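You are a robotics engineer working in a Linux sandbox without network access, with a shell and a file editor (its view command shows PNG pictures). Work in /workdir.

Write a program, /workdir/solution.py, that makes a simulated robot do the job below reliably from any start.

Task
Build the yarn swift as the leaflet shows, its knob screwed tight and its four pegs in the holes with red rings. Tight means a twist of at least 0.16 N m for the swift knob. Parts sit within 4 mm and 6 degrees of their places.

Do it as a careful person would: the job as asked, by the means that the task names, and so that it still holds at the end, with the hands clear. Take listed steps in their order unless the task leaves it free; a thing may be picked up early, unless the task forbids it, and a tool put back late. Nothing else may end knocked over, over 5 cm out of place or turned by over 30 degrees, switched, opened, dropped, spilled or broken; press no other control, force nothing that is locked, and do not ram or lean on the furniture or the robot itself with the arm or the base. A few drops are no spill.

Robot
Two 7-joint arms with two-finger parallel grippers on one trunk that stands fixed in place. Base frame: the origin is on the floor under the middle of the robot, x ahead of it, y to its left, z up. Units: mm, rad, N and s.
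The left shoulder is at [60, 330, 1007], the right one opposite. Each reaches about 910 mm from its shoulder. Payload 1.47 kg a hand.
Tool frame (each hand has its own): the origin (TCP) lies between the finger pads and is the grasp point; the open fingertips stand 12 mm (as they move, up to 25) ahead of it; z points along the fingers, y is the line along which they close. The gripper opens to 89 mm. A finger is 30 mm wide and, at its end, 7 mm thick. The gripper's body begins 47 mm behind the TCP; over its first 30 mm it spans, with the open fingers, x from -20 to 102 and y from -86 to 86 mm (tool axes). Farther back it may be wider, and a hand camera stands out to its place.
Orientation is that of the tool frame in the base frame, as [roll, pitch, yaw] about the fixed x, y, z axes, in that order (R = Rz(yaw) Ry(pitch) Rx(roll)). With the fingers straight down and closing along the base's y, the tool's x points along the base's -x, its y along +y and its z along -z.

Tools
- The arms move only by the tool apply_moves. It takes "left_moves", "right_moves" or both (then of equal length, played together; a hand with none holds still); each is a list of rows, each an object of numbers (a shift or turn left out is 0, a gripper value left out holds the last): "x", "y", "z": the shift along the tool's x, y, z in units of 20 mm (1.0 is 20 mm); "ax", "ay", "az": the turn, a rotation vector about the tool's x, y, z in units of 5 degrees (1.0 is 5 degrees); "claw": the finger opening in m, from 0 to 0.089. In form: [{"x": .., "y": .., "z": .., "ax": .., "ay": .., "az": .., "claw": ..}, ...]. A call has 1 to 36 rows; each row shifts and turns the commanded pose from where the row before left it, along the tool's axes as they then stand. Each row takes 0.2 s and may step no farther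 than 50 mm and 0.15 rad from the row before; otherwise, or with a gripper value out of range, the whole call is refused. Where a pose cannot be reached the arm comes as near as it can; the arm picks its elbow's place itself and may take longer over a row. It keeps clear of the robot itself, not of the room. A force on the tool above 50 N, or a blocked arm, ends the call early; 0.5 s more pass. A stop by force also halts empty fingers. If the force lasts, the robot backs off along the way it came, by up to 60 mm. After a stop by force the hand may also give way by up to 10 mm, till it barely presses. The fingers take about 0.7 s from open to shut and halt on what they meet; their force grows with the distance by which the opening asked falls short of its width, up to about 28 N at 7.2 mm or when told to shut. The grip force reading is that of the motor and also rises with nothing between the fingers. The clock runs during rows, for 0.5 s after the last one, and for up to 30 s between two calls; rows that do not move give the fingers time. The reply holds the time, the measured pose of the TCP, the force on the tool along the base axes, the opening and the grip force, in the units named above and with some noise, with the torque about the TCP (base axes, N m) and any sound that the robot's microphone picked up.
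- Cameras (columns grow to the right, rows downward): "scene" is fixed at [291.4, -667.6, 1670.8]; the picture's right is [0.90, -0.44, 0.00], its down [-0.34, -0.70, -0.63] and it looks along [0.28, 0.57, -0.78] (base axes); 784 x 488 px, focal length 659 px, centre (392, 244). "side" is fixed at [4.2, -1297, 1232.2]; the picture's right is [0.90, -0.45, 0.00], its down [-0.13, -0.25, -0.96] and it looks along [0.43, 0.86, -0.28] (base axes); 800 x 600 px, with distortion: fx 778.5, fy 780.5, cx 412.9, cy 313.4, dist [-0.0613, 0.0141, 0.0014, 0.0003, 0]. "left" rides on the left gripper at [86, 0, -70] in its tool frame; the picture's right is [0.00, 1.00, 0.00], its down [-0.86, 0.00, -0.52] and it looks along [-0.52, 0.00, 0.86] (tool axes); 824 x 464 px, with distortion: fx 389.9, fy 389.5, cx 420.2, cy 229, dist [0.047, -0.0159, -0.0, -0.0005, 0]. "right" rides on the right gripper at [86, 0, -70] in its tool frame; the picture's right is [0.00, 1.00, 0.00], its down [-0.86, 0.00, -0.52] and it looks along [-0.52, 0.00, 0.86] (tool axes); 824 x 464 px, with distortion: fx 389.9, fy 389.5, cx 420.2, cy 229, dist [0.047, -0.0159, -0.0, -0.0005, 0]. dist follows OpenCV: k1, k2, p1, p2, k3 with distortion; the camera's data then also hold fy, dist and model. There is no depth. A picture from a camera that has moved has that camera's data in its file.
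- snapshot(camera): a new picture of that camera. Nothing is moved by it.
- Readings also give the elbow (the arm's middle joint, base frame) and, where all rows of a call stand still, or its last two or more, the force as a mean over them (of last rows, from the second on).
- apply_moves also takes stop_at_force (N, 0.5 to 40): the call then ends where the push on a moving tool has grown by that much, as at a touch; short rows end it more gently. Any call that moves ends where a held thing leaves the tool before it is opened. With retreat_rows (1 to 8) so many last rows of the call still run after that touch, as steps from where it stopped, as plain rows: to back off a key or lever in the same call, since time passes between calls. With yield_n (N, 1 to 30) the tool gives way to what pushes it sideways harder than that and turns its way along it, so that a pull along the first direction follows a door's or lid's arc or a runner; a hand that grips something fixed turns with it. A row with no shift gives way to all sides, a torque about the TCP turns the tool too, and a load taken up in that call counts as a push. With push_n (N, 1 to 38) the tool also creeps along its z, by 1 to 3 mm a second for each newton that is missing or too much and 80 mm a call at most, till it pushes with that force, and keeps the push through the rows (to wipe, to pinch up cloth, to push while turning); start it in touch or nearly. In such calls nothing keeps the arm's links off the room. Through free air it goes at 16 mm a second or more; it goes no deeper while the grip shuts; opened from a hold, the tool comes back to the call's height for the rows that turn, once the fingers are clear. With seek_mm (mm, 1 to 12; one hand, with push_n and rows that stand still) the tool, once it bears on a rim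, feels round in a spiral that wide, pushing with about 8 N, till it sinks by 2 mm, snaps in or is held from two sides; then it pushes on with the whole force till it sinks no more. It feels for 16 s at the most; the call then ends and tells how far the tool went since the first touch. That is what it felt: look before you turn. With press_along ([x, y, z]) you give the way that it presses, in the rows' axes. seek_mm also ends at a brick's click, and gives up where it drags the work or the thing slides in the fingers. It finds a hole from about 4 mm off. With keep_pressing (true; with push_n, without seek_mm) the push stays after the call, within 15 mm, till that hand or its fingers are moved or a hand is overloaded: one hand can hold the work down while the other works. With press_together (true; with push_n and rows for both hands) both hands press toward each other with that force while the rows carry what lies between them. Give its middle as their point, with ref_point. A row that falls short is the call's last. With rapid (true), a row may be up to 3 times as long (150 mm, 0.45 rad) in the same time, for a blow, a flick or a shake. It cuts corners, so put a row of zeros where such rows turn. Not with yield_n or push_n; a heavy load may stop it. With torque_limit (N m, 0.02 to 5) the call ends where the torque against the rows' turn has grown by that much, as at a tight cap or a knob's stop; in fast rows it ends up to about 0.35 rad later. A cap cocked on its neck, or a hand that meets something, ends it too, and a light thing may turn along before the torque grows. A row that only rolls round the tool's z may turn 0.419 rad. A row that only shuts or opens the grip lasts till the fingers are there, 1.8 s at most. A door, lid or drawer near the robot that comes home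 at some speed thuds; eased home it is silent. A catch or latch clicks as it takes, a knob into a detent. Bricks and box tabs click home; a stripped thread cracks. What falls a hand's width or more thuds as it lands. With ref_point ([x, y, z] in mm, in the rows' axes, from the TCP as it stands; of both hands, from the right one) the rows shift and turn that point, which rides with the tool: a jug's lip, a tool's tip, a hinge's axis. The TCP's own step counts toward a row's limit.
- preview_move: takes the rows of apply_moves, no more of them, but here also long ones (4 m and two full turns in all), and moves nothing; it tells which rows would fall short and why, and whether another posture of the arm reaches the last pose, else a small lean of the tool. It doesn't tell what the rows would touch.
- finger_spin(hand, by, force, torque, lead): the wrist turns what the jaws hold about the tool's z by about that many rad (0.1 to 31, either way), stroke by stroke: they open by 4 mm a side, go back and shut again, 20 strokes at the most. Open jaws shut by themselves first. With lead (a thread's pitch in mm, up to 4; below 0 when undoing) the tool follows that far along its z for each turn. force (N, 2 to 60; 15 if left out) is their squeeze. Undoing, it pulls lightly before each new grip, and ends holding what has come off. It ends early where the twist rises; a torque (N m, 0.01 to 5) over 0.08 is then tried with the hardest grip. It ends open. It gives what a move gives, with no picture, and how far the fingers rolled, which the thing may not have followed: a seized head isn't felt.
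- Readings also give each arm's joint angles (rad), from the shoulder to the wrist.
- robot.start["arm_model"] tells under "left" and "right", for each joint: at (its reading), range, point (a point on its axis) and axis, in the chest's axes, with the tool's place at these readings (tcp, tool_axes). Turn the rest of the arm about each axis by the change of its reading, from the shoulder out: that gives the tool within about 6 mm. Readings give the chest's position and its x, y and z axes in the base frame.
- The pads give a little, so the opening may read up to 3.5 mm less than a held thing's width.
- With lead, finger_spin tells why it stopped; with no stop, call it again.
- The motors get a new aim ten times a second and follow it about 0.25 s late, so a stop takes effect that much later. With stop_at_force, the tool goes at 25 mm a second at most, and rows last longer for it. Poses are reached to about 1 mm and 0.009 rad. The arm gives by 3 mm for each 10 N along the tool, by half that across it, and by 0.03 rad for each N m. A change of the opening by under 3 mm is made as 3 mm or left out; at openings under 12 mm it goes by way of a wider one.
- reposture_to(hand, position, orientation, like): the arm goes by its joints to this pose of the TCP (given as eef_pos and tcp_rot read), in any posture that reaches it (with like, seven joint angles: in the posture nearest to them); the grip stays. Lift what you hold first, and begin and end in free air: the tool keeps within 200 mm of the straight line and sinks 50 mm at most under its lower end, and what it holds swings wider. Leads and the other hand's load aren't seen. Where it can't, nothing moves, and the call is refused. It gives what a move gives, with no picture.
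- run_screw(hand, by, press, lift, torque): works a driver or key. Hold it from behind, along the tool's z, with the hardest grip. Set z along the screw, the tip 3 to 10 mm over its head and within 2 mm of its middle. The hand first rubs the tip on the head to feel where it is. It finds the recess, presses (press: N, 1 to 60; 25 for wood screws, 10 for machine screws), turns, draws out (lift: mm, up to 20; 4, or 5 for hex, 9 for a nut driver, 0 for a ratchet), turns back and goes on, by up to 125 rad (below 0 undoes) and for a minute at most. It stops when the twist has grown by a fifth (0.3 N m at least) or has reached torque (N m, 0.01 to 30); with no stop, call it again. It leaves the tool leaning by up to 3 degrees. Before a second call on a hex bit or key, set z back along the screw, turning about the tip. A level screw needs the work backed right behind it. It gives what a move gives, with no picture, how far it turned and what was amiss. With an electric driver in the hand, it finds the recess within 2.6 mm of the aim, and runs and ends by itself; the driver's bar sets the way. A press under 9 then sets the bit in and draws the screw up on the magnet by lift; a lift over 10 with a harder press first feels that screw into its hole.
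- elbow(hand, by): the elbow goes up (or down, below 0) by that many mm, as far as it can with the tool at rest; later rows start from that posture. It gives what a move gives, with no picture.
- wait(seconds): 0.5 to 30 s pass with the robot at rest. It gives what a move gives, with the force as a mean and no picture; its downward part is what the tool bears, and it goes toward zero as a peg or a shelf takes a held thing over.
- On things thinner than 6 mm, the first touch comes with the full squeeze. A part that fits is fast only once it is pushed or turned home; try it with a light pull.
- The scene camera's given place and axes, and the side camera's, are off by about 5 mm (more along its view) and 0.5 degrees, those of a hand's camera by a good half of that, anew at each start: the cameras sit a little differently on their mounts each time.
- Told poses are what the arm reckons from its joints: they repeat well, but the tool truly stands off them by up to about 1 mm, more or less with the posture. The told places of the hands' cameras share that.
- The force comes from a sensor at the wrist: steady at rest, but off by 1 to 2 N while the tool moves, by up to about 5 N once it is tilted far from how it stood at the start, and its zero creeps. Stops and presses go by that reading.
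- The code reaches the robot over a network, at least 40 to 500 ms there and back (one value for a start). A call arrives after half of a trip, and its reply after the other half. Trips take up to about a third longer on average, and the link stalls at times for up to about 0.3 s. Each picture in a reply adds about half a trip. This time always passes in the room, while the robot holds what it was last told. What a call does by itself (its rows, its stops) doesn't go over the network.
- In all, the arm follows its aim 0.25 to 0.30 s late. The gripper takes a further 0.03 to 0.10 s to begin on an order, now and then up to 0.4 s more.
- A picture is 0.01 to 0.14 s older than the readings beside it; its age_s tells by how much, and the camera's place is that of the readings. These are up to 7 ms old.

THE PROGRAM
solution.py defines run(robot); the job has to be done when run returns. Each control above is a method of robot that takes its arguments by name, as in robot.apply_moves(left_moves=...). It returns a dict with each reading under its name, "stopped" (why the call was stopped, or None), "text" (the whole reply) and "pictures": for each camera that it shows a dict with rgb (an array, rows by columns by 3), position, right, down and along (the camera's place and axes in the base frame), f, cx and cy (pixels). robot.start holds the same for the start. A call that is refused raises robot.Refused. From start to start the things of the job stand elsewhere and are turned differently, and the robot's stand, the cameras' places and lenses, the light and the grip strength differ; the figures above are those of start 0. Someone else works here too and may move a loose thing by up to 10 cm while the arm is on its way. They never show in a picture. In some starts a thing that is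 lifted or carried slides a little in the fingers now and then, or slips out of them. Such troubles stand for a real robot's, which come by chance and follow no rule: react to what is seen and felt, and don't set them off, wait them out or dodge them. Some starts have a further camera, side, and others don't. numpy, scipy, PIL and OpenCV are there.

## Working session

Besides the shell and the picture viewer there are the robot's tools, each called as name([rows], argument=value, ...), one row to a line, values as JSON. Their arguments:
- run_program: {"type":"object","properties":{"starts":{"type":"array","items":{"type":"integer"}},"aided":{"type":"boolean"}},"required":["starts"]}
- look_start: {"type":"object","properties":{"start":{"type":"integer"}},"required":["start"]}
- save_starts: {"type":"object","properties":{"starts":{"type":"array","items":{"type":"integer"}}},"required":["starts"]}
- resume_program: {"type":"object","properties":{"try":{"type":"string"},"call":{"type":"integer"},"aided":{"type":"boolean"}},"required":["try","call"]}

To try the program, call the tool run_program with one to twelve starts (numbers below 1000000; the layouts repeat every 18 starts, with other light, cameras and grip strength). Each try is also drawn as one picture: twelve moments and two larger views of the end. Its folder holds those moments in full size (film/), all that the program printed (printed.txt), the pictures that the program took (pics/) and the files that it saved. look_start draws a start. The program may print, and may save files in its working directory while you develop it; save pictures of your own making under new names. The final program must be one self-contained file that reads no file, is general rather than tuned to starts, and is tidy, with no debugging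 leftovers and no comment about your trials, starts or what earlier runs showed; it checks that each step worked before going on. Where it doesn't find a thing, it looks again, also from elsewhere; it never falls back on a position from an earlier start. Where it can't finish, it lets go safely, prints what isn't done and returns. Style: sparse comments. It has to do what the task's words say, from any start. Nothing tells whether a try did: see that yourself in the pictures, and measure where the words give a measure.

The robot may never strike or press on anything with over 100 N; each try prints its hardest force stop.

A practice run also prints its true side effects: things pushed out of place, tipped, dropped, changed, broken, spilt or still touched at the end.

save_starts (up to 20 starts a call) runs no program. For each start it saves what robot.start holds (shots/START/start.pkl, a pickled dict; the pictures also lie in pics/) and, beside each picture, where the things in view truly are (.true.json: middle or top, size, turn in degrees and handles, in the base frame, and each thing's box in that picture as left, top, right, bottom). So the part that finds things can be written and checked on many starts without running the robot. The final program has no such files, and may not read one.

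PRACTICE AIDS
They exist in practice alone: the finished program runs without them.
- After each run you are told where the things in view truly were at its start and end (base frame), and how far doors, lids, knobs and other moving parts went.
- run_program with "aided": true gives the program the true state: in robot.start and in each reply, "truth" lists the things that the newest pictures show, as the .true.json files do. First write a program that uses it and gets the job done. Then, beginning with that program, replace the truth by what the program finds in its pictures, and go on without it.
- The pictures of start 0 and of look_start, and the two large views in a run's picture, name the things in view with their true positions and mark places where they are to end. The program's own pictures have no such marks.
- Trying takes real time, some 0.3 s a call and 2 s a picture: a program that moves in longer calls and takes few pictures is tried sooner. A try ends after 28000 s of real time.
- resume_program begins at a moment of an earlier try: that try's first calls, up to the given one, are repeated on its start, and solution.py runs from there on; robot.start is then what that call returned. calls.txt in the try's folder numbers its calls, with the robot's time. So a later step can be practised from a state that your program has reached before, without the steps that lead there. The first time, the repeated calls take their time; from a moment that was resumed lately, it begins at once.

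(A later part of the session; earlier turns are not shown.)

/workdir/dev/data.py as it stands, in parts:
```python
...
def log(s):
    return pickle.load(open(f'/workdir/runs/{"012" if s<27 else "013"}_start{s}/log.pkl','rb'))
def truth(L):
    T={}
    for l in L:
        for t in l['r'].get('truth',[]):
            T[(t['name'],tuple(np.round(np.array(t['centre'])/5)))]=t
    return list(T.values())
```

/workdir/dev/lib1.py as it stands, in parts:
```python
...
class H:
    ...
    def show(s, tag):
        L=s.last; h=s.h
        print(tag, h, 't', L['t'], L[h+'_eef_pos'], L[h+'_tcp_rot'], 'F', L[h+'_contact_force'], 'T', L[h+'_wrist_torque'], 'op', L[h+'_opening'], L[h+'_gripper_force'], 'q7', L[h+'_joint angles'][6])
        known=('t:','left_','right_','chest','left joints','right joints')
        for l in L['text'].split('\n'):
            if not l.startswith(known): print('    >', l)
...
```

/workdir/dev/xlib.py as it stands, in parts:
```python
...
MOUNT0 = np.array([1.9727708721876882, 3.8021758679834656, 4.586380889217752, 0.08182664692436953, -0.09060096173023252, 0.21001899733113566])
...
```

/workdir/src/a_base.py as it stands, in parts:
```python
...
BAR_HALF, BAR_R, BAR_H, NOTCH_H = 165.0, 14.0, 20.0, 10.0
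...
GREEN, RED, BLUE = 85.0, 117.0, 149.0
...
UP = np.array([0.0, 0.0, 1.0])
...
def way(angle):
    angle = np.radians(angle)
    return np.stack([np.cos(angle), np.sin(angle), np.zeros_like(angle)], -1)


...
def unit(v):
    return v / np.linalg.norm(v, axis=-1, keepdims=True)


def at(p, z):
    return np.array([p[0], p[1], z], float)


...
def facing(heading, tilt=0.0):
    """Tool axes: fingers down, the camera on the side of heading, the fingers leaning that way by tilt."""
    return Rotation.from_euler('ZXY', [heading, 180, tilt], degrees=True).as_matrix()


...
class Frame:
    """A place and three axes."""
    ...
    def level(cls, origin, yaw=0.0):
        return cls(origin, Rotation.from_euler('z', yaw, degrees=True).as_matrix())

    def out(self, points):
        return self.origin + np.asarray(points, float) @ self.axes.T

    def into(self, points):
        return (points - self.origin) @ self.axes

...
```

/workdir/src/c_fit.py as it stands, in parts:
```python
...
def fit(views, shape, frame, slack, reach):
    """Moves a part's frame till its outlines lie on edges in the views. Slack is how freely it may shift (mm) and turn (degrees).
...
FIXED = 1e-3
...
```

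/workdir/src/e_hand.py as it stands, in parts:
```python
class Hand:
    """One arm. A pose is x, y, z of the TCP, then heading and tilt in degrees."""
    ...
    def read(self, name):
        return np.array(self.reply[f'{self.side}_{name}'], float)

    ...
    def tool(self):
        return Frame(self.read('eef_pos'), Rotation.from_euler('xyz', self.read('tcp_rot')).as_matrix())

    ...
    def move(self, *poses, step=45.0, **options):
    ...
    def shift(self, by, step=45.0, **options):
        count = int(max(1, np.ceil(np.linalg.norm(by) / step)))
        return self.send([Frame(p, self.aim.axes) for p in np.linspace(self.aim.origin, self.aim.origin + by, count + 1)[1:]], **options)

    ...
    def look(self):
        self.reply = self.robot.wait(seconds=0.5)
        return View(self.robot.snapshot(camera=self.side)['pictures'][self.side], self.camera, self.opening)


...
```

```bash
cd /workdir; cat src/c_fit.py src/d_search.py src/e_hand.py
```

```text
# Mixes of warmth, greenness and lightness in which a material stands out from what lies round it.
BROWN, WHITE, BLACK, SHADE, WOOD = (1, -3, 0), (-1, -3, 1), (-1, -3, -1), (0, 0, -1), (1, 0, 1)
PAINT = {GREEN: (-0.6, 2, 0), RED: (0, -2, 0), BLUE: (-0.7, 0, 0)}


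# A shape lists a part's outlines as seen from an eye, in the part's frame: colour, points, outward, tangent.
def rim(colour, radius, z, x=0.0, count=40):
    spokes = way(np.arange(count) * 360 / count)
    return colour, [x, 0, z] + radius * spokes, spokes, np.cross(UP, spokes)


def drum(colour, top, height, foot, eye, count=40):
    """The outline of an upright drum: its foot where the wall faces the eye, elsewhere its top."""
    _, points, spokes, tangents = rim(colour, top, height, count=count)
    wall = np.sum((eye - points) * (height * spokes + (foot - top) * UP), 1) > 0
    return colour, np.where(wall[:, None], foot * spokes, points), spokes, tangents


def arc(outline, keep):
    return (outline[0], *(a[keep] for a in outline[1:]))


def flanks(colour, radius, low, high, eye, count=20):
    half = np.degrees(np.arccos(min(radius / np.hypot(*eye[:2]), 1)))
    spokes = np.repeat(way(bearing(eye) + np.array([half, -half])), count, 0)
    return colour, radius * spokes + np.tile(np.linspace(low, high, count), 2)[:, None] * UP, spokes, np.tile(UP, (2 * count, 1))


def passes(points, eye, z):
    """How far from the axis the eye's rays to these points cross the level z."""
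    return apart(points + (eye - points) * (z - points[:, 2:]) / (eye[2] - points[:, 2:]), np.zeros(2))


def base_shape(eye):
    return [drum(BROWN, BASE_R, 19.5, BASE_R - 1, eye, 72)]


def ring_shape(eye):
    return [drum(WHITE, RING_R, RING_H, RING_R, eye), rim(SHADE, SPINDLE_R, RING_H, count=20)]


def knob_shape(eye):
    return [drum(BLACK, KNOB_R - 0.3, KNOB_H, KNOB_R - 2, eye), rim(SHADE, 2.7, KNOB_H, count=20)]


def bar_shape(eye):
    return [rim(PAINT[r], MARK_R, BAR_H, x=side * r, count=24) for r in PAINT for side in (-1, 1)]


def front(outline, eye):
    return arc(outline, np.sum((eye - outline[1]) * outline[2], 1) > 0)


def peg_shape(eye):
    head = rim(BROWN, HEAD_R, HEAD_H, count=24)
    below = flanks(BROWN, PEG_R, TENON_H + 3, HEAD_H - 16, eye), front(rim(BROWN, PEG_R, TENON_H, count=24), eye)
    return [arc(head, passes(head[1], eye, HEAD_H - 20) > PEG_R + 2), *(arc(o, passes(o[1], eye, HEAD_H) > HEAD_R + 1) for o in below)]


def loose_peg_shape(eye):
    tenon = front(rim(BROWN, TENON_R, 0.0, count=24), eye)
    return [*peg_shape(eye), arc(tenon, passes(tenon[1], eye, TENON_H) > PEG_R + 0.7)]


def fit(views, shape, frame, slack, reach):
    """Moves a part's frame till its outlines lie on edges in the views. Slack is how freely it may shift (mm) and turn (degrees).

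    Also gives how many points of the outline were met, and how many were in view."""
    stiffness = np.diag(1 / np.r_[slack[:3], np.radians(slack[3:])] ** 2)
    moved, met, visible = np.zeros(6), 0, 0
    for span in (reach, reach / 2, 1.0, 1.0):
        rows, visible = [], 0
        for view in views:
            for colour, points, outward, tangent in shape(frame.into(view.place)):
                world = frame.out(points)
                if len(points) and view.sample(world)[0].any():
                    rays, good, clear = view.edges(view.mix(*colour), world, outward @ frame.axes.T, span)
                    normals = unit(np.cross(rays, tangent @ frame.axes.T))
                    grain = np.full(len(points), 0.1 + 0.4 * view.grain(world.mean(0)))
                    rows.append(np.c_[points, normals, normals @ view.place, grain][good])
                    visible += np.sum(clear | good)
        rows = np.vstack(rows + [np.zeros((0, 8))])
        if len(rows) < 8:
            return frame, 0, visible
        points, normals, level, grain = rows[:, :3], rows[:, 3:6], rows[:, 6], rows[:, 7]
        for tolerance in np.geomspace(span + 0.1, 0.1, 6):
            miss = np.sum(frame.out(points) * normals, 1) - level
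            weight = 1 / (grain ** 2 + (miss * grain / (grain + tolerance)) ** 2)
            slope = np.c_[normals @ frame.axes, np.cross(points, normals @ frame.axes)]
            step = -np.linalg.solve(slope.T * weight @ slope + stiffness, slope.T * weight @ miss + stiffness @ moved)
            moved += step
            frame = frame.carry(Frame(step[:3], Rotation.from_rotvec(step[3:]).as_matrix()))
        met = np.sum(np.abs(miss) < 2 * grain)
    return frame, met, visible


FIXED = 1e-3
STANDING = np.array([20, 20, FIXED, FIXED, FIXED, FIXED])
LYING = np.array([20, 20, FIXED, FIXED, FIXED, 10])


def blobs(mask):
    """Middle and radius, in pixels, of each roundish patch."""
    found = []
    for outline in cv2.findContours(mask.astype(np.uint8), cv2.RETR_EXTERNAL, cv2.CHAIN_APPROX_NONE)[0]:
        hull = cv2.convexHull(outline)
        if len(hull) > 5:
            middle, axes, _ = cv2.fitEllipse(hull)
            if min(axes) > max(7, 0.45 * max(axes)) and cv2.contourArea(hull) > 0.65 * axes[0] * axes[1]:
                found.append((np.array(middle), max(axes) / 2))
    return found


def bar_ends(view):
    """Where the green, red and blue ring of each bar end in view lie; their spacing tells how far off they are."""
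    seen = view.clear > 0
    greens = blobs(seen & (view.mix(*PAINT[GREEN]) > 0.2))
    blues = blobs(seen & (view.warm < -0.2) & (view.green < -0.06) & (view.light > -0.7))
    ends = []
    for (red, size), (green, a), (blue, b) in itertools.product(blobs(seen & (view.green < -0.25)), greens, blues):
        gap = np.linalg.norm(blue - green)
        if 2.5 < gap / size < 7 and np.linalg.norm((green + blue) / 2 - red) < 0.12 * gap and max(a, b, size) < 1.6 * min(a, b, size):
            rays = view.rays([green, red, blue])
            if rays[:, 2].max() < -0.4:
                slopes = rays / -rays[:, 2:]
                ends.append(view.place + slopes * (BLUE - GREEN) / apart(slopes[0], slopes[2]))
    return ends


def spot_bars(views, z):
    """The bars that lie level with their undersides at this height, the most often seen first."""
    top, groups = z + BAR_H, []
    for view in views:
        for end in bar_ends(view):
            if abs(end[1, 2] - top) < 0.07 * (view.place[2] - top):
                green, red, blue = view.on_level(end - view.place, top)
                axis = unit(blue - green)
                same = [g for g in groups if apart(g[0][0] - RED * g[0][1], red - RED * axis) < 20 and abs(g[0][1] @ axis) > 0.97]
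                if not same:
                    groups.append([])
                (same or groups)[-1].append((red, axis))
    bars = []
    for group in sorted(groups, key=len, reverse=True):
        reds, axes = map(np.array, zip(*group))
        ahead = axes @ axes[0] > 0
        red = np.median(reds[ahead], 0)
        axis = unit(np.median(axes, 0) if ahead.all() else red - np.median(reds[~ahead], 0))
        bars.append(Frame.level(at(red - RED * axis, z), bearing(axis)))
    return bars


def circle_ray(view, colour, radius, centre, reach, least):
    """The ray to the middle of a level circle that is expected about here, if enough of it is seen."""
    frame, met, _ = fit([view], lambda eye: [rim(colour, radius, 0.0)], Frame(centre), STANDING, reach)
    return unit(frame.origin - view.place) if met > 40 * least else None


def notch_up(views, bar):
    """Whether the middle hole opens into a notch: it is then seen lower than the bar's top."""
    top, votes = bar.origin + UP * BAR_H, 0.0
    for view in views:
        ray = circle_ray(view, SHADE, HOLE_R, top - UP * NOTCH_H / 2, 5, 0.5)
        if ray is not None:
            votes += apart(view.on_level(ray, top[2]), top) - apart(view.on_level(ray, top[2] - NOTCH_H), top)
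    return votes > 0


def calibrate(views, bars):
    """Sets the cameras' mounts so that all views agree on the bars' rings. Gives the height at which the bars lie."""
    cameras = list(dict.fromkeys(view.camera for view in views))
    seen = []
    for view, (k, bar) in itertools.product(views, enumerate(bars)):
        rays = {x: circle_ray(view, PAINT[abs(x)], MARK_R, bar.out([x, 0, BAR_H]), 6, 0.75) for r in PAINT for x in (r, -r)}
        along = [x for x in rays if rays[x] is not None]
        if len(along) > 1:
            seen.append((view, k, np.array(along)[:, None], np.array([rays[x] for x in along]) @ view.axes.T))
    if not seen:
        raise Trouble('the coloured rings are not seen')
    n = 6 * len(cameras)

    def misses(q):
        mounts, poses = q[:n].reshape(-1, 6), q[n + 1:].reshape(-1, 3)
        out = [(mounts / [6, 6, 6, 1, 1, 1]).ravel()]
        for view, k, along, rays in seen:
            view.set_mount(mounts[cameras.index(view.camera)])
            points = at(poses[k], q[n] + BAR_H) + along * way(poses[k, 2])
            out.append(np.cross(points - view.place, rays @ view.axes).ravel())
        return np.concatenate(out)
    q = np.concatenate([*(c.mount for c in cameras), bars[0].origin[2:], *([*b.origin[:2], b.yaw] for b in bars)])
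    for scale in (3.0, 0.6):
        q = least_squares(misses, q, loss='cauchy', f_scale=scale, max_nfev=25).x
    DEBUG.append((misses(q), q))
    for camera, mount in zip(cameras, q[:n].reshape(-1, 6)):
        camera.mount = mount
    for view in views:
        view.set_mount(view.camera.mount)
    return q[n]


class Grid:
    """A square raster on the table."""

    def __init__(self, low, high, step):
        self.low, self.step = np.array(low[:2], float), step
        x, y = (np.arange(low[k], high[k], step, dtype=np.float32) for k in (0, 1))
        self.points = np.dstack([*np.meshgrid(x, y, indexing='ij'), np.zeros((len(x), len(y)), np.float32)])

    def mean(self, values, radius, hollow=0.0):
        """Mean over a disc or an annulus round each cell."""
        n = int(radius / self.step)
        r = np.hypot(*np.mgrid[-n:n + 1, -n:n + 1]) * self.step
        kernel = ((r <= radius) & (r >= hollow)).astype(np.float32)
        return cv2.filter2D(values.astype(np.float32), -1, kernel / kernel.sum())

    def consensus(self, views, colours, heights):
        """For each colour, how much of it the views see above each cell at these heights; last, how many views see there."""
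        total = 0
        for view in views:
            images = [colour(view) * view.clear for colour in colours]
            seen = np.mean([view.sample(self.points + UP * z, *images) for z in heights], 0)
            total = total + seen * ramp(-unit(self.points + UP * heights[0] - view.place)[..., 2], 0.45, 0.7)
        return [*(total[:-1] / np.maximum(total[-1], 0.3)), total[-1]]

    def peaks(self, score, least, spacing):
        top = (score > least) & (score == ndimage.maximum_filter(score, int(2 * spacing / self.step)))
        found = []
        for point in self.points[top][np.argsort(-score[top])].astype(float):
            if all(apart(point, other) > spacing for other in found):
                found.append(point)
        return found

    def discs(self, views, colour, radius, z):
        share, bare, count = self.consensus(views, (colour, View.bare), [z])
        around = self.mean(share + 0.3 * (1 - bare) * (count > 0.3), radius + 16, radius + 8)
        return self.peaks(self.mean(share, radius - 2, 0.4 * radius) - around, 0.35, radius)

    def rods(self, views, colour, heights):
        share, count = self.consensus(views, (colour,), heights)
        return self.peaks((self.mean(share, 5) - self.mean(share, 26, 18)) * (count > 1.2), 0.4, 22)


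DEBUG = []
class Hand:
    """One arm. A pose is x, y, z of the TCP, then heading and tilt in degrees."""

    def __init__(self, robot, side):
        self.robot, self.side, self.sign = robot, side, 1 if side == 'left' else -1
        self.reply, self.camera = robot.start, Camera()
        self.shoulder = robot.start['chest position'] + np.array([60, 330 * self.sign, 0]) @ np.array(robot.start['chest axes'])
        self.aim = self.tool
        self.heading = bearing(self.aim.origin - self.shoulder) + self.sign * np.degrees(self.read('joint angles')[6])

    def read(self, name):
        return np.array(self.reply[f'{self.side}_{name}'], float)

    @property
    def tool(self):
        return Frame(self.read('eef_pos'), Rotation.from_euler('xyz', self.read('tcp_rot')).as_matrix())

    @property
    def opening(self):
        return float(self.read('opening'))

    @property
    def pose(self):
        heading = self.heading + wrap(bearing(self.aim.axes[:, 1]) + 90 - self.heading)
        return np.r_[self.aim.origin, heading, np.degrees(np.arcsin(self.aim.axes[2, 0]))]

    def send(self, frames, claw=None, **options):
        """Moves through the frames, one row each. Tells whether the move was cut short."""
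        for first in range(0, len(frames), 36):
            course = [self.aim, *frames[first:first + 36]]
            rows = []
            for a, b in zip(course, course[1:]):
                step = a.relative(b)
                turn = Rotation.from_matrix(step.axes).as_rotvec(degrees=True)
                rows.append(dict(zip(('x', 'y', 'z', 'ax', 'ay', 'az'), np.r_[step.origin / 20, turn / 5].tolist())))
            if claw is not None:
                rows[0]['claw'] = claw / 1000
            self.reply = self.robot.apply_moves(**{self.side + '_moves': rows}, **options)
            self.aim = course[-1]
            if self.reply['stopped'] or 'push_n' in options or 'out of reach' in self.reply['text']:
                self.aim = self.tool
                if 'on the row' in self.reply['text']:
                    self.aim = nearest_on(course, self.aim.origin)
            self.heading = bearing(self.aim.origin - self.shoulder) + self.sign * np.degrees(self.read('joint angles')[6])
            if self.aim is not course[-1]:
                return True
        return False

    def move(self, *poses, step=45.0, **options):
        frames, last = [], self.pose
        for pose in poses:
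            change = np.asarray(pose, float) - last
            count = int(max(1, np.ceil(np.linalg.norm(change[:3]) / step), np.ceil(np.hypot(*change[3:]) / 8)))
            frames += [Frame(p[:3], facing(*p[3:])) for p in np.linspace(last, last + change, count + 1)[1:]]
            last = last + change
        return self.send(frames, **options)

    def shift(self, by, step=45.0, **options):
        count = int(max(1, np.ceil(np.linalg.norm(by) / step)))
        return self.send([Frame(p, self.aim.axes) for p in np.linspace(self.aim.origin, self.aim.origin + by, count + 1)[1:]], **options)

    def grip(self, width):
        self.send([self.aim], claw=width)

    def look(self):
        self.reply = self.robot.wait(seconds=0.5)
        return View(self.robot.snapshot(camera=self.side)['pictures'][self.side], self.camera, self.opening)


def nearest_on(course, point):
    """The frame on this course that lies nearest to the point."""
    options = []
    for a, b in zip(course, course[1:]):
        line = b.origin - a.origin
        share = np.clip((point - a.origin) @ line / max(line @ line, 1e-9), 0, 1)
        turn = Rotation.from_matrix(a.axes.T @ b.axes).as_rotvec()
        options.append(Frame(a.origin + share * line, a.axes @ Rotation.from_rotvec(share * turn).as_matrix()))
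    return min(options, key=lambda frame: np.linalg.norm(frame.origin - point))
```

```bash
cd /workdir; cat dev/build.sh; cat dev/xlib.py; cat dev/x3.py; echo ------; cat dev/x4.py; cat dev/data.py; cat dev/t5.py
```

```text
#!/bin/bash
# build.sh tail.py : library + experiment tail -> solution.py
cd /workdir; cat src/[a-e]_*.py dev/xlib.py "$1" > solution.py

import pickle
np.set_printoptions(suppress=True, precision=2, linewidth=200)
def show(h, tag):
    t = h.tool
    print(tag, 'tcp', t.origin, 'd', t.origin - h.aim.origin, 'rot', Rotation.from_matrix(t.axes @ h.aim.axes.T).as_rotvec(degrees=True), 'F', h.read('contact_force'), 'op', h.opening, (h.reply['stopped'] or '')[:150])
def truth(h, *names):
    for t in h.robot.snapshot(camera='scene').get('truth', []):
        if any(n in t['name'] for n in names): print('   T', t['name'], t['centre'], t['yaw'], t['tilt'])
MOUNT0 = np.array([1.9727708721876882, 3.8021758679834656, 4.586380889217752, 0.08182664692436953, -0.09060096173023252, 0.21001899733113566])
def draw(view, shape, frame, name):
    im = np.dstack([np.clip(128 + 90 * view.light + k * 60 * view.warm + g * 90 * view.green, 0, 255) for k, g in ((-1, 0), (0, 1), (1, 0))]).astype(np.uint8)
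    im = cv2.resize(im, None, fx=3, fy=3, interpolation=cv2.INTER_CUBIC)
    for _, p, _, _ in shape(frame.into(view.place)):
        for uv in view.project(frame.out(p)): cv2.circle(im, tuple(np.round((uv * 3 + 1) * 8).astype(int)), 10, (0, 255, 255), -1, cv2.LINE_AA, 3)
    cv2.imwrite(name, im)
def lean(f): return np.degrees(f.axes[:2, 2])
def run(robot):
    R = Hand(robot, 'right'); R.camera.mount = MOUNT0; hd = 60
    tip = np.array([-0.9, 0.5, 76.5])
    bar = Frame.level([670.2, -43, 766.6], -131.1)
    rng = np.random.default_rng(1)
    for k in range(36):
        R.move([*(bar.out([RED, 0, 0])[:2] - 6 * way(hd)[:2]), 888, hd, 0]); v = R.look()
        bar, m, n = fit([v], bar_shape, Frame.level(at(bar.origin, 766.6), bar.yaw), np.array([.3, .3, .05, FIXED, 2, 5]), 4)
        H = bar.out([RED, 0, BAR_H]); off = rng.uniform(-1.4, 1.4, 2)
        goal = H + bar.axes[:, :2] @ off - facing(hd) @ tip
        R.move([*goal[:2], 868, hd, 0])
        e = bar.into(R.tool.out(tip)) - [RED, 0, BAR_H]
        R.shift(-UP * 22, step=2, stop_at_force=3)
        e2 = bar.into(R.tool.out(tip)) - [RED, 0, BAR_H]
        print(k, 'bar', bar.origin[:2], '%.2f' % bar.yaw, 'Hz %.1f' % H[2], m, 'off', e[:2], '->', e2, 'F', R.read('contact_force'), 'IN' if e2[2] < -10 else '')
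        R.shift(UP * 26, step=10)
------
def run(robot):
    R = Hand(robot, 'right'); R.camera.mount = MOUNT0; hd = 60
    tip = np.array([-0.9, 0.5, 76.5])
    bar = Frame.level([670.2, -43, 766.6], -131.1)
    rng = np.random.default_rng(2)
    for k in range(24):
        R.move([*(bar.out([RED, 0, 0])[:2] - 6 * way(hd)[:2]), 888, hd, 0]); v = R.look()
        for reach in (8, 4): bar, m, n = fit([v], bar_shape, Frame.level(at(bar.origin, 766.6), bar.yaw), np.array([1, 1, .05, FIXED, 2, 5]), reach)
        if m < 40: print('lost'); return
        H = bar.out([RED, 0, BAR_H]); off = rng.uniform(-1.5, 1.5, 2); out = bar.axes[:, 0] * [1, 1, 0]
        goal = H + bar.axes[:, :2] @ (off + [0.4 + 1.3, 0]) - facing(hd) @ tip
        R.move([*goal[:2], 867, hd, 0]); t0 = R.reply['t']
        E = lambda: bar.into(R.tool.out(tip)) - [RED, 0, BAR_H]
        e0 = E(); R.reply = robot.wait(seconds=0.5); tr = [e0, E()]
        R.send([R.aim] * 2, push_n=3); tr.append(E())
        for i in range(8):
            if tr[-1][2] < -11: break
            R.shift(-out * 0.7, step=0.35, push_n=3); tr.append(E())
        print(k, bar.origin[:2].round(1), '%.1f' % bar.yaw, 'off', off.round(1), *[t.round(1) for t in tr], 'F', R.read('contact_force'), 'IN' if tr[-1][2] < -11 else '', '%.0fs' % (R.reply['t'] - t0))
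        R.shift(UP * 30, step=6)
    print(R.reply['text'][-300:])
import pickle, numpy as np
def log(s):
    return pickle.load(open(f'/workdir/runs/{"012" if s<27 else "013"}_start{s}/log.pkl','rb'))
def truth(L):
    T={}
    for l in L:
        for t in l['r'].get('truth',[]):
            T[(t['name'],tuple(np.round(np.array(t['centre'])/5)))]=t
    return list(T.values())
import sys,time; sys.path.insert(0,'dev')
from data import *
for f in ('a_base','b_view','c_fit','d_search'): exec(open(f'src/{f}.py').read())
np.set_printoptions(suppress=True,precision=1,linewidth=200)
for s in range(18,36):
    t0=time.time()
    L=log(s); T=truth(L); C={'left':Camera(),'right':Camera()}
    V=[View(l['pic'],C[l['cam']],88.8) for l in L]
    z=np.median([e[1,2] for v in V for e in bar_ends(v)])-BAR_H; bars=spot_bars(V,z)
    z=calibrate(V,bars[:2]); t1=time.time()-t0
    G=Grid((200,-720),(900,520),3.0); out=f'{s} z {z:.1f} rms {DEBUG[-1][0][12:].std():.2f} '
    def rep(name,pts,shape,z0):
        global out
        tr=[np.array(t['centre']) for t in T if t['name']==name]
        out+=f'| {name[-4:]}: '
        for p in pts[:len(tr)+2]:
            f,met,vis=fit(V,shape,Frame(at(p,z0)),STANDING,7)
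            e=min(apart(f.origin,t) for t in tr)
            out+='%.2f(%s) '%(met/max(vis,1),'%.1f'%e if e<20 else 'X')
    rep('swift base',G.discs(V,View.walnut,BASE_R,z+25),base_shape,z)
    rep('bearing ring',G.discs(V,View.white,RING_R,z+10),ring_shape,z)
    rep('swift knob',G.discs(V,View.black,KNOB_R,z+10),knob_shape,z)
    rep('swift peg',G.rods(V,View.walnut,z+np.array([45,65,85,105.])),peg_shape,z+10)
    print(out,[notch_up(V,b) for b in spot_bars(V,z)].count(True),'%.1f %.1fs'%(t1,time.time()-t0))
```

View /workdir/start0/pics/000_scene.png

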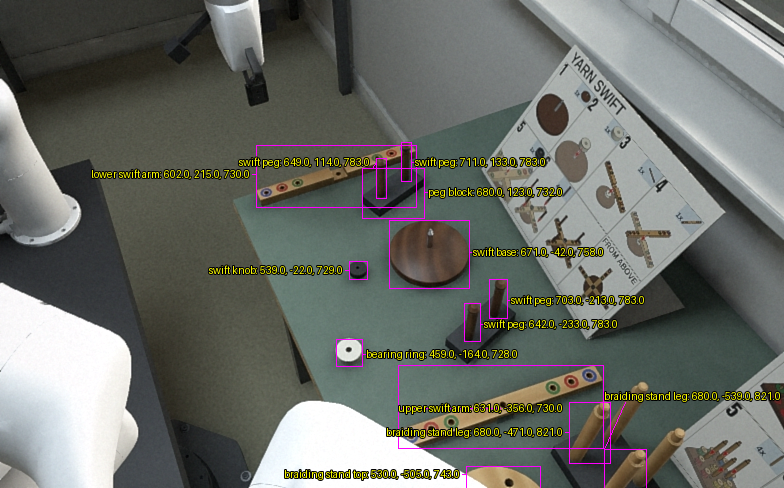

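```bash
cd /workdir; cat dev/plot_layouts.py; ls v | head -50; python3 -c "
import sys; sys.path.insert(0,'dev')
from data import *
for t in truth(log(18)): print(t)
"
```

```text
import sys; sys.path.insert(0,'dev')
from data import *; import cv2
ims=[]
for s in range(18,36):
    T=truth(log(s)); im=np.full((330,480,3),255,np.uint8); k=0.45
    def P(x,y): return (int((400-y)*k),int((1020-x)*k))
    for t in sorted(T,key=lambda t:t['foot_top_z'][1]):
        c=t['centre']; a=np.radians(t['yaw']); sx,sy=t['size'][:2]
        col={'swift base':(120,60,20),'bearing ring':(0,160,255),'swift knob':(0,0,0),'swift peg':(255,0,0),'lower swift arm':(200,160,0),'upper swift arm':(0,160,0),'leaflet':(200,0,200)}.get(t['name'],(150,150,150))
        if sx==sy: cv2.circle(im,P(*c[:2]),int(sx/2*k),col,-1 if sx<50 else 1)
        else:
            u=np.array([np.cos(a),np.sin(a)]);v=np.array([-u[1],u[0]])
            cv2.polylines(im,[np.array([P(*(c[:2]+u*i*sx/2+v*j*sy/2)) for i,j in((1,1),(1,-1),(-1,-1),(-1,1))])],True,col,1)
        if t['name']=='swift base':
            cv2.circle(im,P(*c[:2]),int(166*k),(200,200,255),1); cv2.circle(im,P(*c[:2]),int(116*k),(255,200,200),1)
    for sg in(1,-1): cv2.circle(im,P(60,330*sg),int(720*k),(200,230,200),1)
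    cv2.putText(im,str(s-18),(5,20),0,0.7,(0,0,0),2); cv2.rectangle(im,(0,0),(479,329),(0,0,0),1)
    ims.append(im)
W=np.vstack([np.hstack(ims[i:i+3]) for i in range(0,18,3)])
cv2.imwrite('v/a.png',W[...,::-1])
names=set(t['name'] for s in range(18,36) for t in truth(log(s))); print(names)
for s in range(18,36): print(s-18,[(t['centre'],t['size'],t['yaw'],t['tilt']) for t in truth(log(s)) if 'leaf' in t['name']])
a.png
b.png
leaf.png
scenes0.png
scenes1.png
{'name': 'swift base', 'centre': [671.0, -42.0, 758.0], 'size': [144.0, 144.0, 76.0], 'yaw': -115.0, 'tilt': 0, 'foot_top_z': [720.0, 796.0]}
{'name': 'bearing ring', 'centre': [459.0, -164.0, 728.0], 'size': [42.0, 42.0, 16.0], 'yaw': 111.0, 'tilt': 0, 'foot_top_z': [720.0, 736.0]}
{'name': 'lower swift arm', 'centre': [602.0, 215.0, 730.0], 'size': [330.0, 28.0, 20.0], 'yaw': -2.0, 'tilt': 0, 'foot_top_z': [720.0, 740.0]}
{'name': 'upper swift arm', 'centre': [631.0, -356.0, 730.0], 'size': [330.0, 28.0, 20.0], 'yaw': -7.0, 'tilt': 0, 'foot_top_z': [720.0, 740.0]}
{'name': 'swift peg', 'centre': [649.0, 114.0, 783.0], 'size': [19.0, 19.0, 106.0], 'yaw': -73.0, 'tilt': 0, 'foot_top_z': [730.0, 836.0]}
{'name': 'swift peg', 'centre': [711.0, 133.0, 783.0], 'size': [19.0, 19.0, 106.0], 'yaw': -73.0, 'tilt': 0, 'foot_top_z': [730.0, 836.0]}
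{'name': 'swift peg', 'centre': [642.0, -233.0, 783.0], 'size': [19.0, 19.0, 106.0], 'yaw': -72.0, 'tilt': 0, 'foot_top_z': [730.0, 836.0]}
{'name': 'swift peg', 'centre': [703.0, -213.0, 783.0], 'size': [19.0, 19.0, 106.0], 'yaw': -72.0, 'tilt': 0, 'foot_top_z': [730.0, 836.0]}
{'name': 'swift knob', 'centre': [539.0, -22.0, 729.0], 'size': [32.0, 32.0, 18.0], 'yaw': 76.0, 'tilt': 0, 'foot_top_z': [720.0, 738.0]}
{'name': 'peg block', 'centre': [680.0, 123.0, 732.0], 'size': [50.0, 120.0, 24.0], 'yaw': -73.0, 'tilt': 0, 'foot_top_z': [720.0, 744.0]}
{'name': 'peg block', 'centre': [672.0, -223.0, 732.0], 'size': [50.0, 120.0, 24.0], 'yaw': -72.0, 'tilt': 0, 'foot_top_z': [720.0, 744.0]}
{'name': 'braiding stand leg', 'centre': [680.0, -471.0, 821.0], 'size': [19.0, 19.0, 186.0], 'yaw': -90.0, 'tilt': 0, 'foot_top_z': [728.0, 914.0]}
{'name': 'braiding stand leg', 'centre': [680.0, -539.0, 821.0], 'size': [19.0, 19.0, 186.0], 'yaw': -90.0, 'tilt': 0, 'foot_top_z': [728.0, 914.0]}
{'name': 'braiding stand leg', 'centre': [740.0, -471.0, 821.0], 'size': [19.0, 19.0, 186.0], 'yaw': -90.0, 'tilt': 0, 'foot_top_z': [728.0, 914.0]}
{'name': 'braiding stand top', 'centre': [530.0, -505.0, 743.0], 'size': [162.0, 162.0, 18.0], 'yaw': -90.0, 'tilt': 0, 'foot_top_z': [734.0, 752.0]}
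{'name': 'rest block', 'centre': [530.0, -505.0, 727.0], 'size': [90.0, 90.0, 14.0], 'yaw': -90.0, 'tilt': 0, 'foot_top_z': [720.0, 734.0]}
{'name': 'braiding stand leg', 'centre': [740.0, -539.0, 821.0], 'size': [19.0, 19.0, 186.0], 'yaw': -90.0, 'tilt': 0, 'foot_top_z': [728.0, 914.0]}
{'name': 'leaflet', 'centre': [942.0, -115.0, 853.0], 'size': [420.0, 193.0, 265.0], 'yaw': -97.0, 'tilt': 0, 'foot_top_z': [720.0, 985.0]}
```

```bash
cd /workdir; python3 dev/plot_layouts.py | tail -19
```

```text
{'braiding stand top', 'peg block', 'leaflet', 'upper swift arm', 'swift base', 'swift knob', 'lower swift arm', 'rest block', 'leg block', 'braiding stand leg', 'swift peg', 'bearing ring'}
0 [([942.0, -115.0, 853.0], [420.0, 193.0, 265.0], -97.0, 0)]
1 [([795.0, -96.0, 853.0], [420.0, 193.0, 265.0], -89.0, 0)]
2 [([861.0, 25.0, 853.0], [420.0, 193.0, 265.0], -93.0, 0)]
3 [([875.0, -19.0, 853.0], [420.0, 193.0, 265.0], -98.0, 0)]
4 [([918.0, -42.0, 853.0], [420.0, 193.0, 265.0], -96.0, 0)]
5 [([866.0, -22.0, 853.0], [420.0, 193.0, 265.0], -92.0, 0)]
6 [([799.0, -159.0, 853.0], [420.0, 193.0, 265.0], -82.0, 0)]
7 [([855.0, -58.0, 853.0], [420.0, 193.0, 265.0], -86.0, 0)]
8 [([842.0, -137.0, 853.0], [420.0, 193.0, 265.0], -91.0, 0)]
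9 [([884.0, -124.0, 853.0], [420.0, 193.0, 265.0], -92.0, 0)]
10 [([958.0, -100.0, 853.0], [420.0, 193.0, 265.0], -86.0, 0)]
11 [([876.0, -99.0, 853.0], [420.0, 193.0, 265.0], -92.0, 0)]
12 [([864.0, -55.0, 853.0], [420.0, 193.0, 265.0], -92.0, 0)]
13 [([944.0, -45.0, 853.0], [420.0, 193.0, 265.0], -94.0, 0)]
14 [([904.0, -195.0, 853.0], [420.0, 193.0, 265.0], -95.0, 0)]
15 [([856.0, -181.0, 853.0], [420.0, 193.0, 265.0], -91.0, 0)]
16 [([994.0, -56.0, 853.0], [420.0, 193.0, 265.0], -97.0, 0)]
17 [([873.0, -149.0, 853.0], [420.0, 193.0, 265.0], -81.0, 0)]
```

View /workdir/v/a.png

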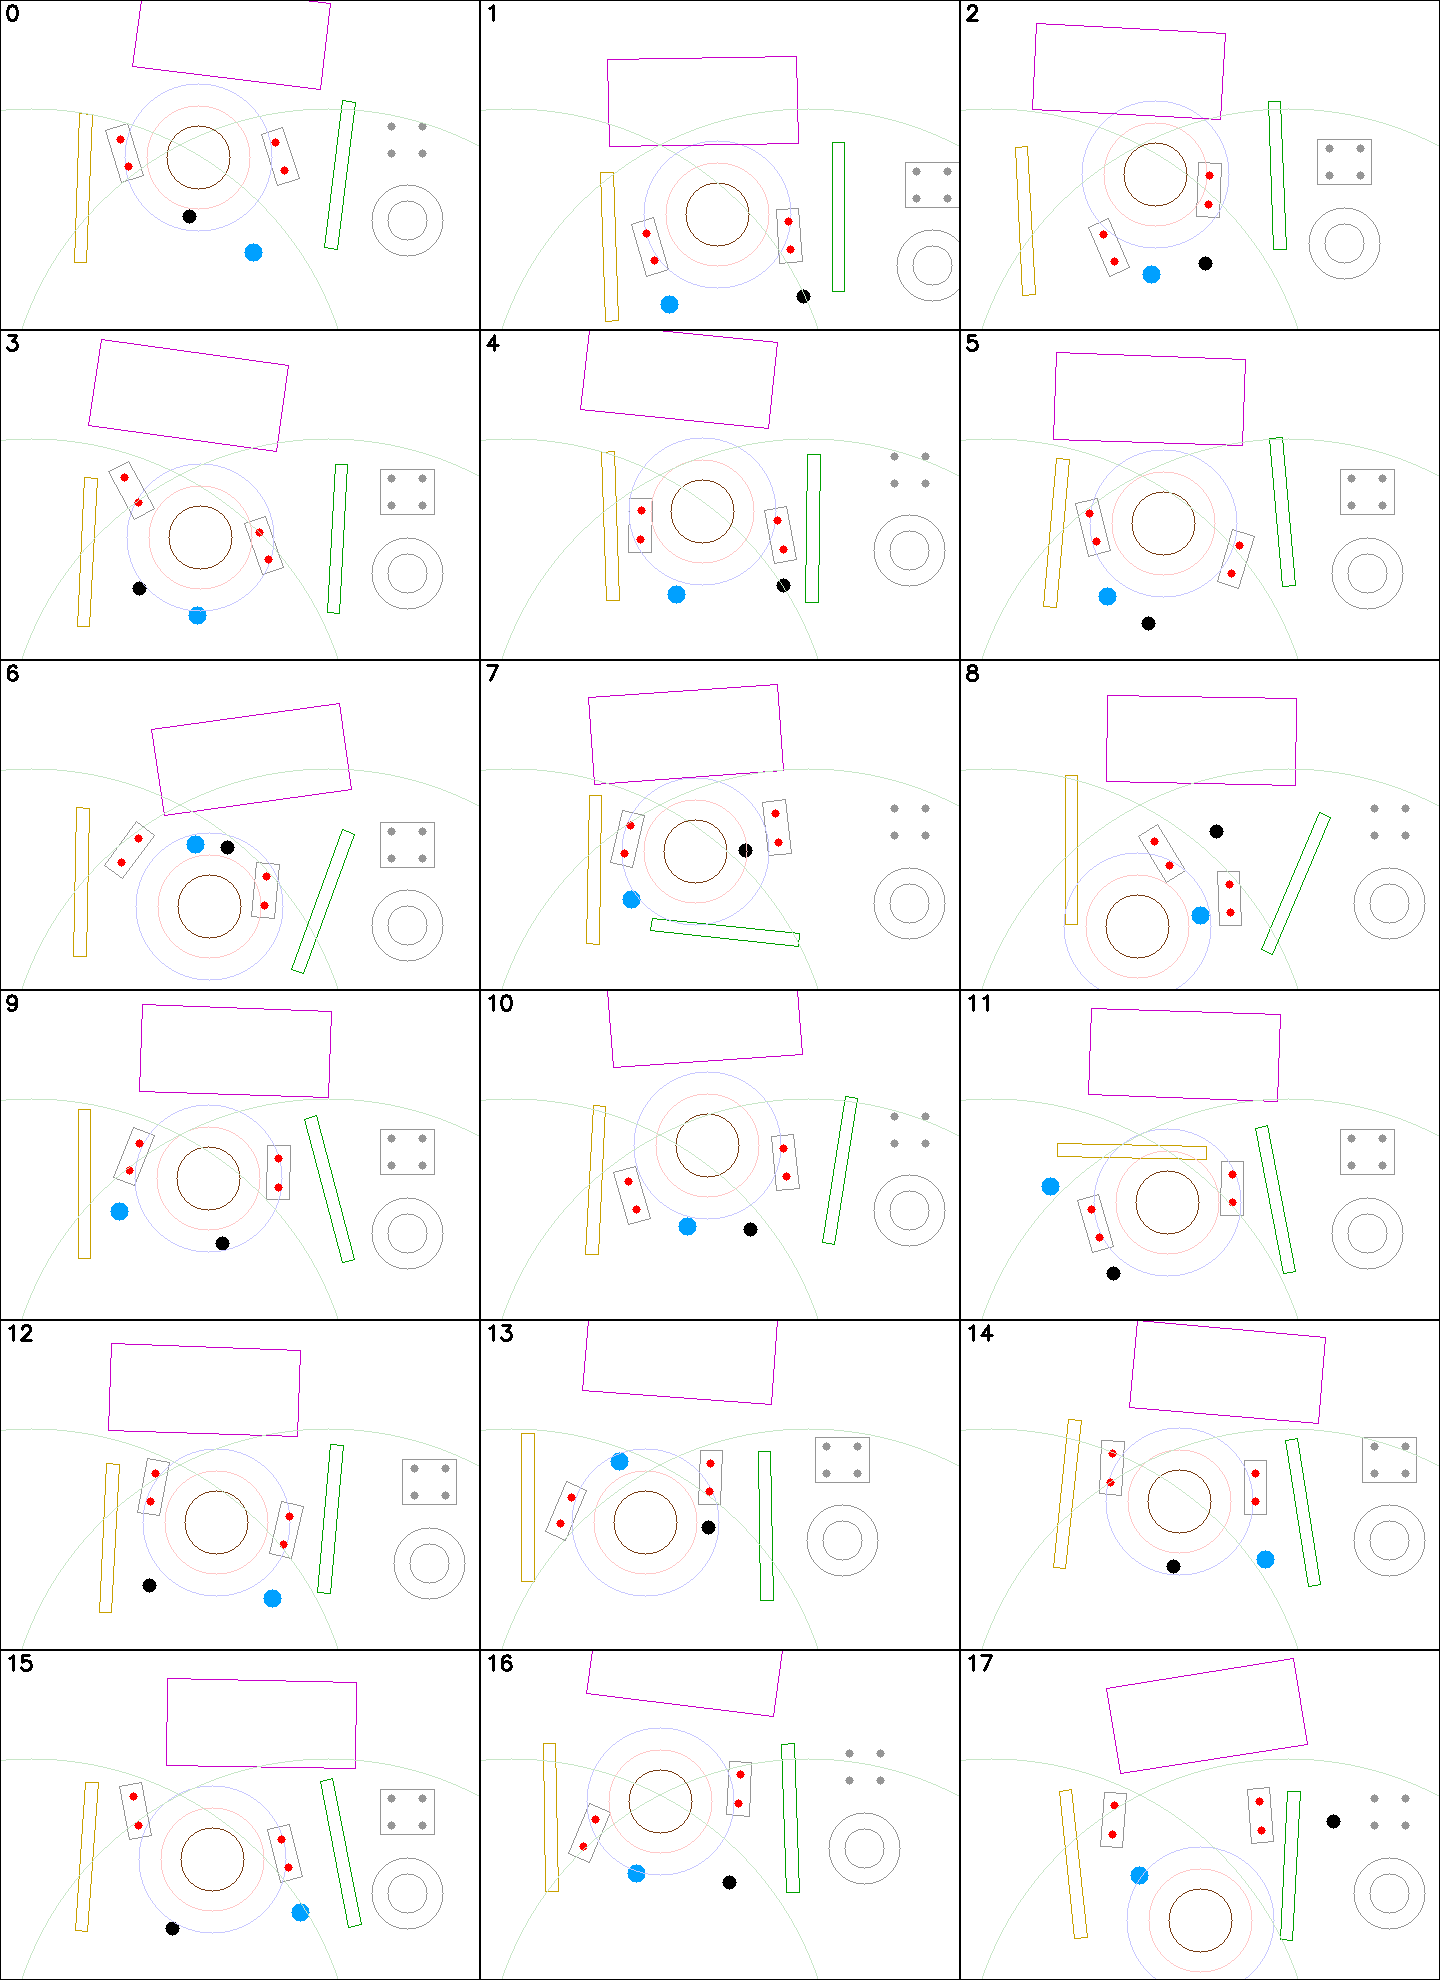

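```bash
cd /workdir; cat > dev/x5.py <<'EOF'
def run(robot):
    R = Hand(robot, 'right'); R.camera.mount = MOUNT0; hd = 60
    tip = np.array([-0.9, 0.5, 76.5])
    bar = Frame.level([670.2, -43, 766.6], -131.1)
    for k, (tan, depth) in enumerate(itertools.product((0, 1, -1, 2, -2, 3), (-3, -5))):
        R.move([*(bar.out([RED, 0, 0])[:2] - 6 * way(hd)[:2]), 888, hd, 0]); v = R.look()
        for reach in (8, 4): bar, m, n = fit([v], bar_shape, Frame.level(at(bar.origin, 766.6), bar.yaw), np.array([1, 1, .05, FIXED, 2, 5]), reach)
        if m < 40: print('lost'); return
        H = bar.out([RED, 0, BAR_H]); out = unit(bar.axes[:, 0] * [1, 1, 0])
        goal = H + bar.axes[:, :2] @ np.array([3.5, tan]) - facing(hd) @ tip
        R.move([*goal[:2], 868, hd, 0]); R.reply = robot.wait(seconds=0.5)
        F0 = R.read('contact_force'); T0 = R.read('wrist_torque')
        E = lambda: bar.into(R.tool.out(tip)) - [RED, 0, BAR_H]
        def rep(tag):
            R.reply = robot.wait(seconds=0.5)
            F = (R.read('mean force') - F0) @ bar.axes
            print('   ', tag, E().round(1), 'F', F.round(1), 'T', ((R.read('wrist_torque') - T0) @ bar.axes).round(3))
            return F
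        print(k, 'tan', tan, 'depth', depth, bar.origin[:2].round(1), '%.1f' % bar.yaw)
        R.shift(UP * (goal[2] + depth - 868), step=2); rep('land')
        for i in range(9):
            R.shift(-out * 0.7); F = rep('slide')
            if F[0] > 1.5: break
        for i in range(3):
            if not R.shift(-UP * (E()[2] + 15), step=2, stop_at_force=4): break
            if R.read('contact_force')[2] - F0[2] > 2: break
        rep('down')
        R.shift(UP * 30, step=6)
EOF
dev/build.sh dev/x5.py
```

```text
(no output)
```

resume_program(try="015_start0", call=87, aided=true)

```text
start 0: the program ran to its end; ended at 645 s after 264 calls; force stops 0; side effects: swift peg2 is still touched; picture: runs/019_start0/film.png
truly, at the start (base frame, mm): swift base middle [671.0, -42.0, 758.0], turned -115.0 degrees; bearing ring middle [459.0, -164.0, 728.0], turned 111.0 degrees; lower swift arm middle [602.0, 215.0, 730.0], turned -2.0 degrees; upper swift arm middle [631.0, -356.0, 730.0], turned -7.0 degrees; swift peg middle [649.0, 114.0, 783.0], turned -73.0 degrees; swift peg middle [711.0, 133.0, 783.0], turned -73.0 degrees; swift peg middle [642.0, -233.0, 783.0], turned -72.0 degrees; swift peg middle [703.0, -213.0, 783.0], turned -72.0 degrees; swift knob middle [539.0, -22.0, 729.0], turned 76.0 degrees; large counterweight middle [465.0, -680.0, 726.0], turned -90.0 degrees; braiding stand top middle [530.0, -505.0, 743.0], turned -90.0 degrees; peg block middle [680.0, 123.0, 732.0], turned -73.0 degrees; rest block middle [530.0, -505.0, 727.0], turned -90.0 degrees; braiding stand leg middle [680.0, -539.0, 821.0], turned -90.0 degrees; braiding stand leg middle [680.0, -471.0, 821.0], turned -90.0 degrees; braiding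 stand base middle [630.0, -725.0, 747.0], turned -90.0 degrees
truly, at the end (base frame, mm): swift base middle [670.0, -43.0, 758.0], turned -115.0 degrees; bearing ring middle [670.0, -42.0, 758.0], turned 161.0 degrees; lower swift arm middle [671.0, -42.0, 776.0], turned -46.0 degrees; upper swift arm middle [670.0, -42.0, 776.0], turned 44.0 degrees; swift peg middle [649.0, 114.0, 783.0], turned -73.0 degrees; swift peg middle [711.0, 133.0, 783.0], turned -73.0 degrees; swift peg middle [587.0, -123.0, 863.0], turned -73.0 degrees; swift peg middle [702.0, -213.0, 783.0], turned -71.0 degrees; swift knob middle [670.0, -43.0, 796.0], turned 111.0 degrees; peg block middle [672.0, -223.0, 732.0], turned -71.0 degrees; peg block middle [680.0, 123.0, 732.0], turned -73.0 degrees; leaflet middle [942.0, -115.0, 853.0], turned -97.0 degrees; braiding stand leg middle [680.0, -471.0, 821.0], turned -90.0 degrees; braiding stand leg middle [740.0, -471.0, 821.0], turned -90.0 degrees; braiding stand top middle [530.0, -505.0, 743.0], turned -90.0 degrees; rest block middle [530.0, -505.0, 727.0], turned -90.0 degrees
   land [ 2.3  1.6 -4.6] F [0.5 0.1 2.4] T [-0.01  0.01 -0.  ]
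    slide [ 2.1  1.6 -4.7] F [0.4 0.1 2.4] T [-0.01  0.04 -0.  ]
    slide [ 1.8  1.9 -5. ] F [ 1.7 -0.1  3.1] T [ 0.03 -0.03 -0.01]
    down [  0.4   1.2 -16. ] F [-0.8 -0.1  0.2] T [0.01 0.11 0.  ]
8 tan -2 depth -3 [668.9 -43.3] -134.5
    land [ 2.8 -2.6 -4.6] F [0.3 0.3 0.3] T [-0.05  0.04  0.01]
    slide [ 1.3 -2.1 -4.5] F [-0.1  0.2  0.2] T [-0.01  0.    0.01]
    slide [ 1.3 -2.1 -4.6] F [-0.1  0.2  0.2] T [-0.03  0.    0.01]
    slide [ 0.4 -2.5 -4.5] F [-0.   0.2  0. ] T [-0.04  0.01  0.01]
    slide [-0.4 -3.  -4.5] F [0.3 0.3 0.2] T [-0.03  0.01  0.01]
    slide [-1.  -2.2 -4.4] F [0.1 0.4 0.1] T [-0.04 -0.01  0.01]
    slide [-1.6 -2.4 -4.4] F [0.9 0.1 0.4] T [-0.01 -0.08  0.01]
    slide [-2. -2. -4.] F [1.7 0.2 0.8] T [-0.02 -0.18  0.01]
    down [-3.4 -2.1 -7.4] F [-0.   0.6  2.6] T [-0.08  0.01  0.01]
9 tan -2 depth -5 [670.  -42.4] -135.5
    land [ 2.8 -2.4 -5. ] F [0.4 0.4 2.8] T [-0.08 -0.04  0.01]
    slide [ 2.1 -2.5 -5. ] F [1.4 0.4 2.8] T [-0.08 -0.06  0.01]
    slide [ 1.4 -2.5 -4.8] F [1.3 0.3 2.9] T [-0.08 -0.09  0.01]
    slide [ 0.9 -2.4 -4.8] F [1.3 0.4 2.9] T [-0.08 -0.09 -0.  ]
    slide [ 0.4 -2.1 -4.9] F [1.6 0.3 3.1] T [-0.07 -0.14  0.01]
    down [ 0.3 -2.8 -4.9] F [0.8 0.7 3.2] T [-0.06 -0.16 -0.  ]
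10 tan 3 depth -3 [669.8 -42.5] -136.6
    land [ 2.1  2.6 -3.2] F [0.7 0.  0.6] T [-0.    0.11 -0.  ]
    slide [ 1.2  2.1 -3.1] F [ 0.5 -0.1  0.5] T [0.01 0.08 0.  ]
    slide [ 1.2  2.2 -3.1] F [ 0.5 -0.1  0.5] T [-0.    0.09 -0.  ]
    slide [ 0.   2.6 -3. ] F [ 0.4 -0.1  0.5] T [0.01 0.07 0.  ]
    slide [-1.   2.4 -3. ] F [0.2 0.1 0.6] T [-0.    0.01 -0.  ]
    slide [-1.   2.4 -3. ] F [0.1 0.  0.6] T [-0.01  0.02 -0.  ]
    slide [-1.9  2.  -2.9] F [ 0.3 -0.1  0.3] T [0.02 0.04 0.  ]
    slide [-3.4  2.7 -3.1] F [ 0.1 -0.2  0.2] T [0.03 0.04 0.  ]
    slide [-4.1  2.3 -3. ] F [0.  0.  0.5] T [0.01 0.02 0.  ]
    slide [-4.1  2.3 -3. ] F [ 0.1 -0.   0.4] T [0.01 0.02 0.  ]
    down [-4.1  2.8 -4.2] F [ 0.3 -0.1  2.2] T [0.04 0.07 0.  ]
11 tan 3 depth -5 [670.1 -42.6] -136.8
    land [ 1.8  2.5 -4.7] F [-0.2 -0.   1.6] T [ 0.01 -0.01  0.  ]
    slide [ 1.4  2.1 -4.9] F [0.8 0.3 2.5] T [-0.01 -0.14 -0.  ]
    slide [ 1.   1.9 -4.8] F [0.3 0.2 2.4] T [ 0.  -0.1  0. ]
    slide [ 0.7  2.9 -5. ] F [1.  0.2 2.9] T [-0.02 -0.16 -0.  ]
    slide [ 0.4  2.6 -4.8] F [1.7 0.4 2.8] T [-0.04 -0.21 -0.  ]
    down [-0.4  2.7 -4.6] F [1.  0.2 0.9] T [-0.02 -0.21 -0.01]
```

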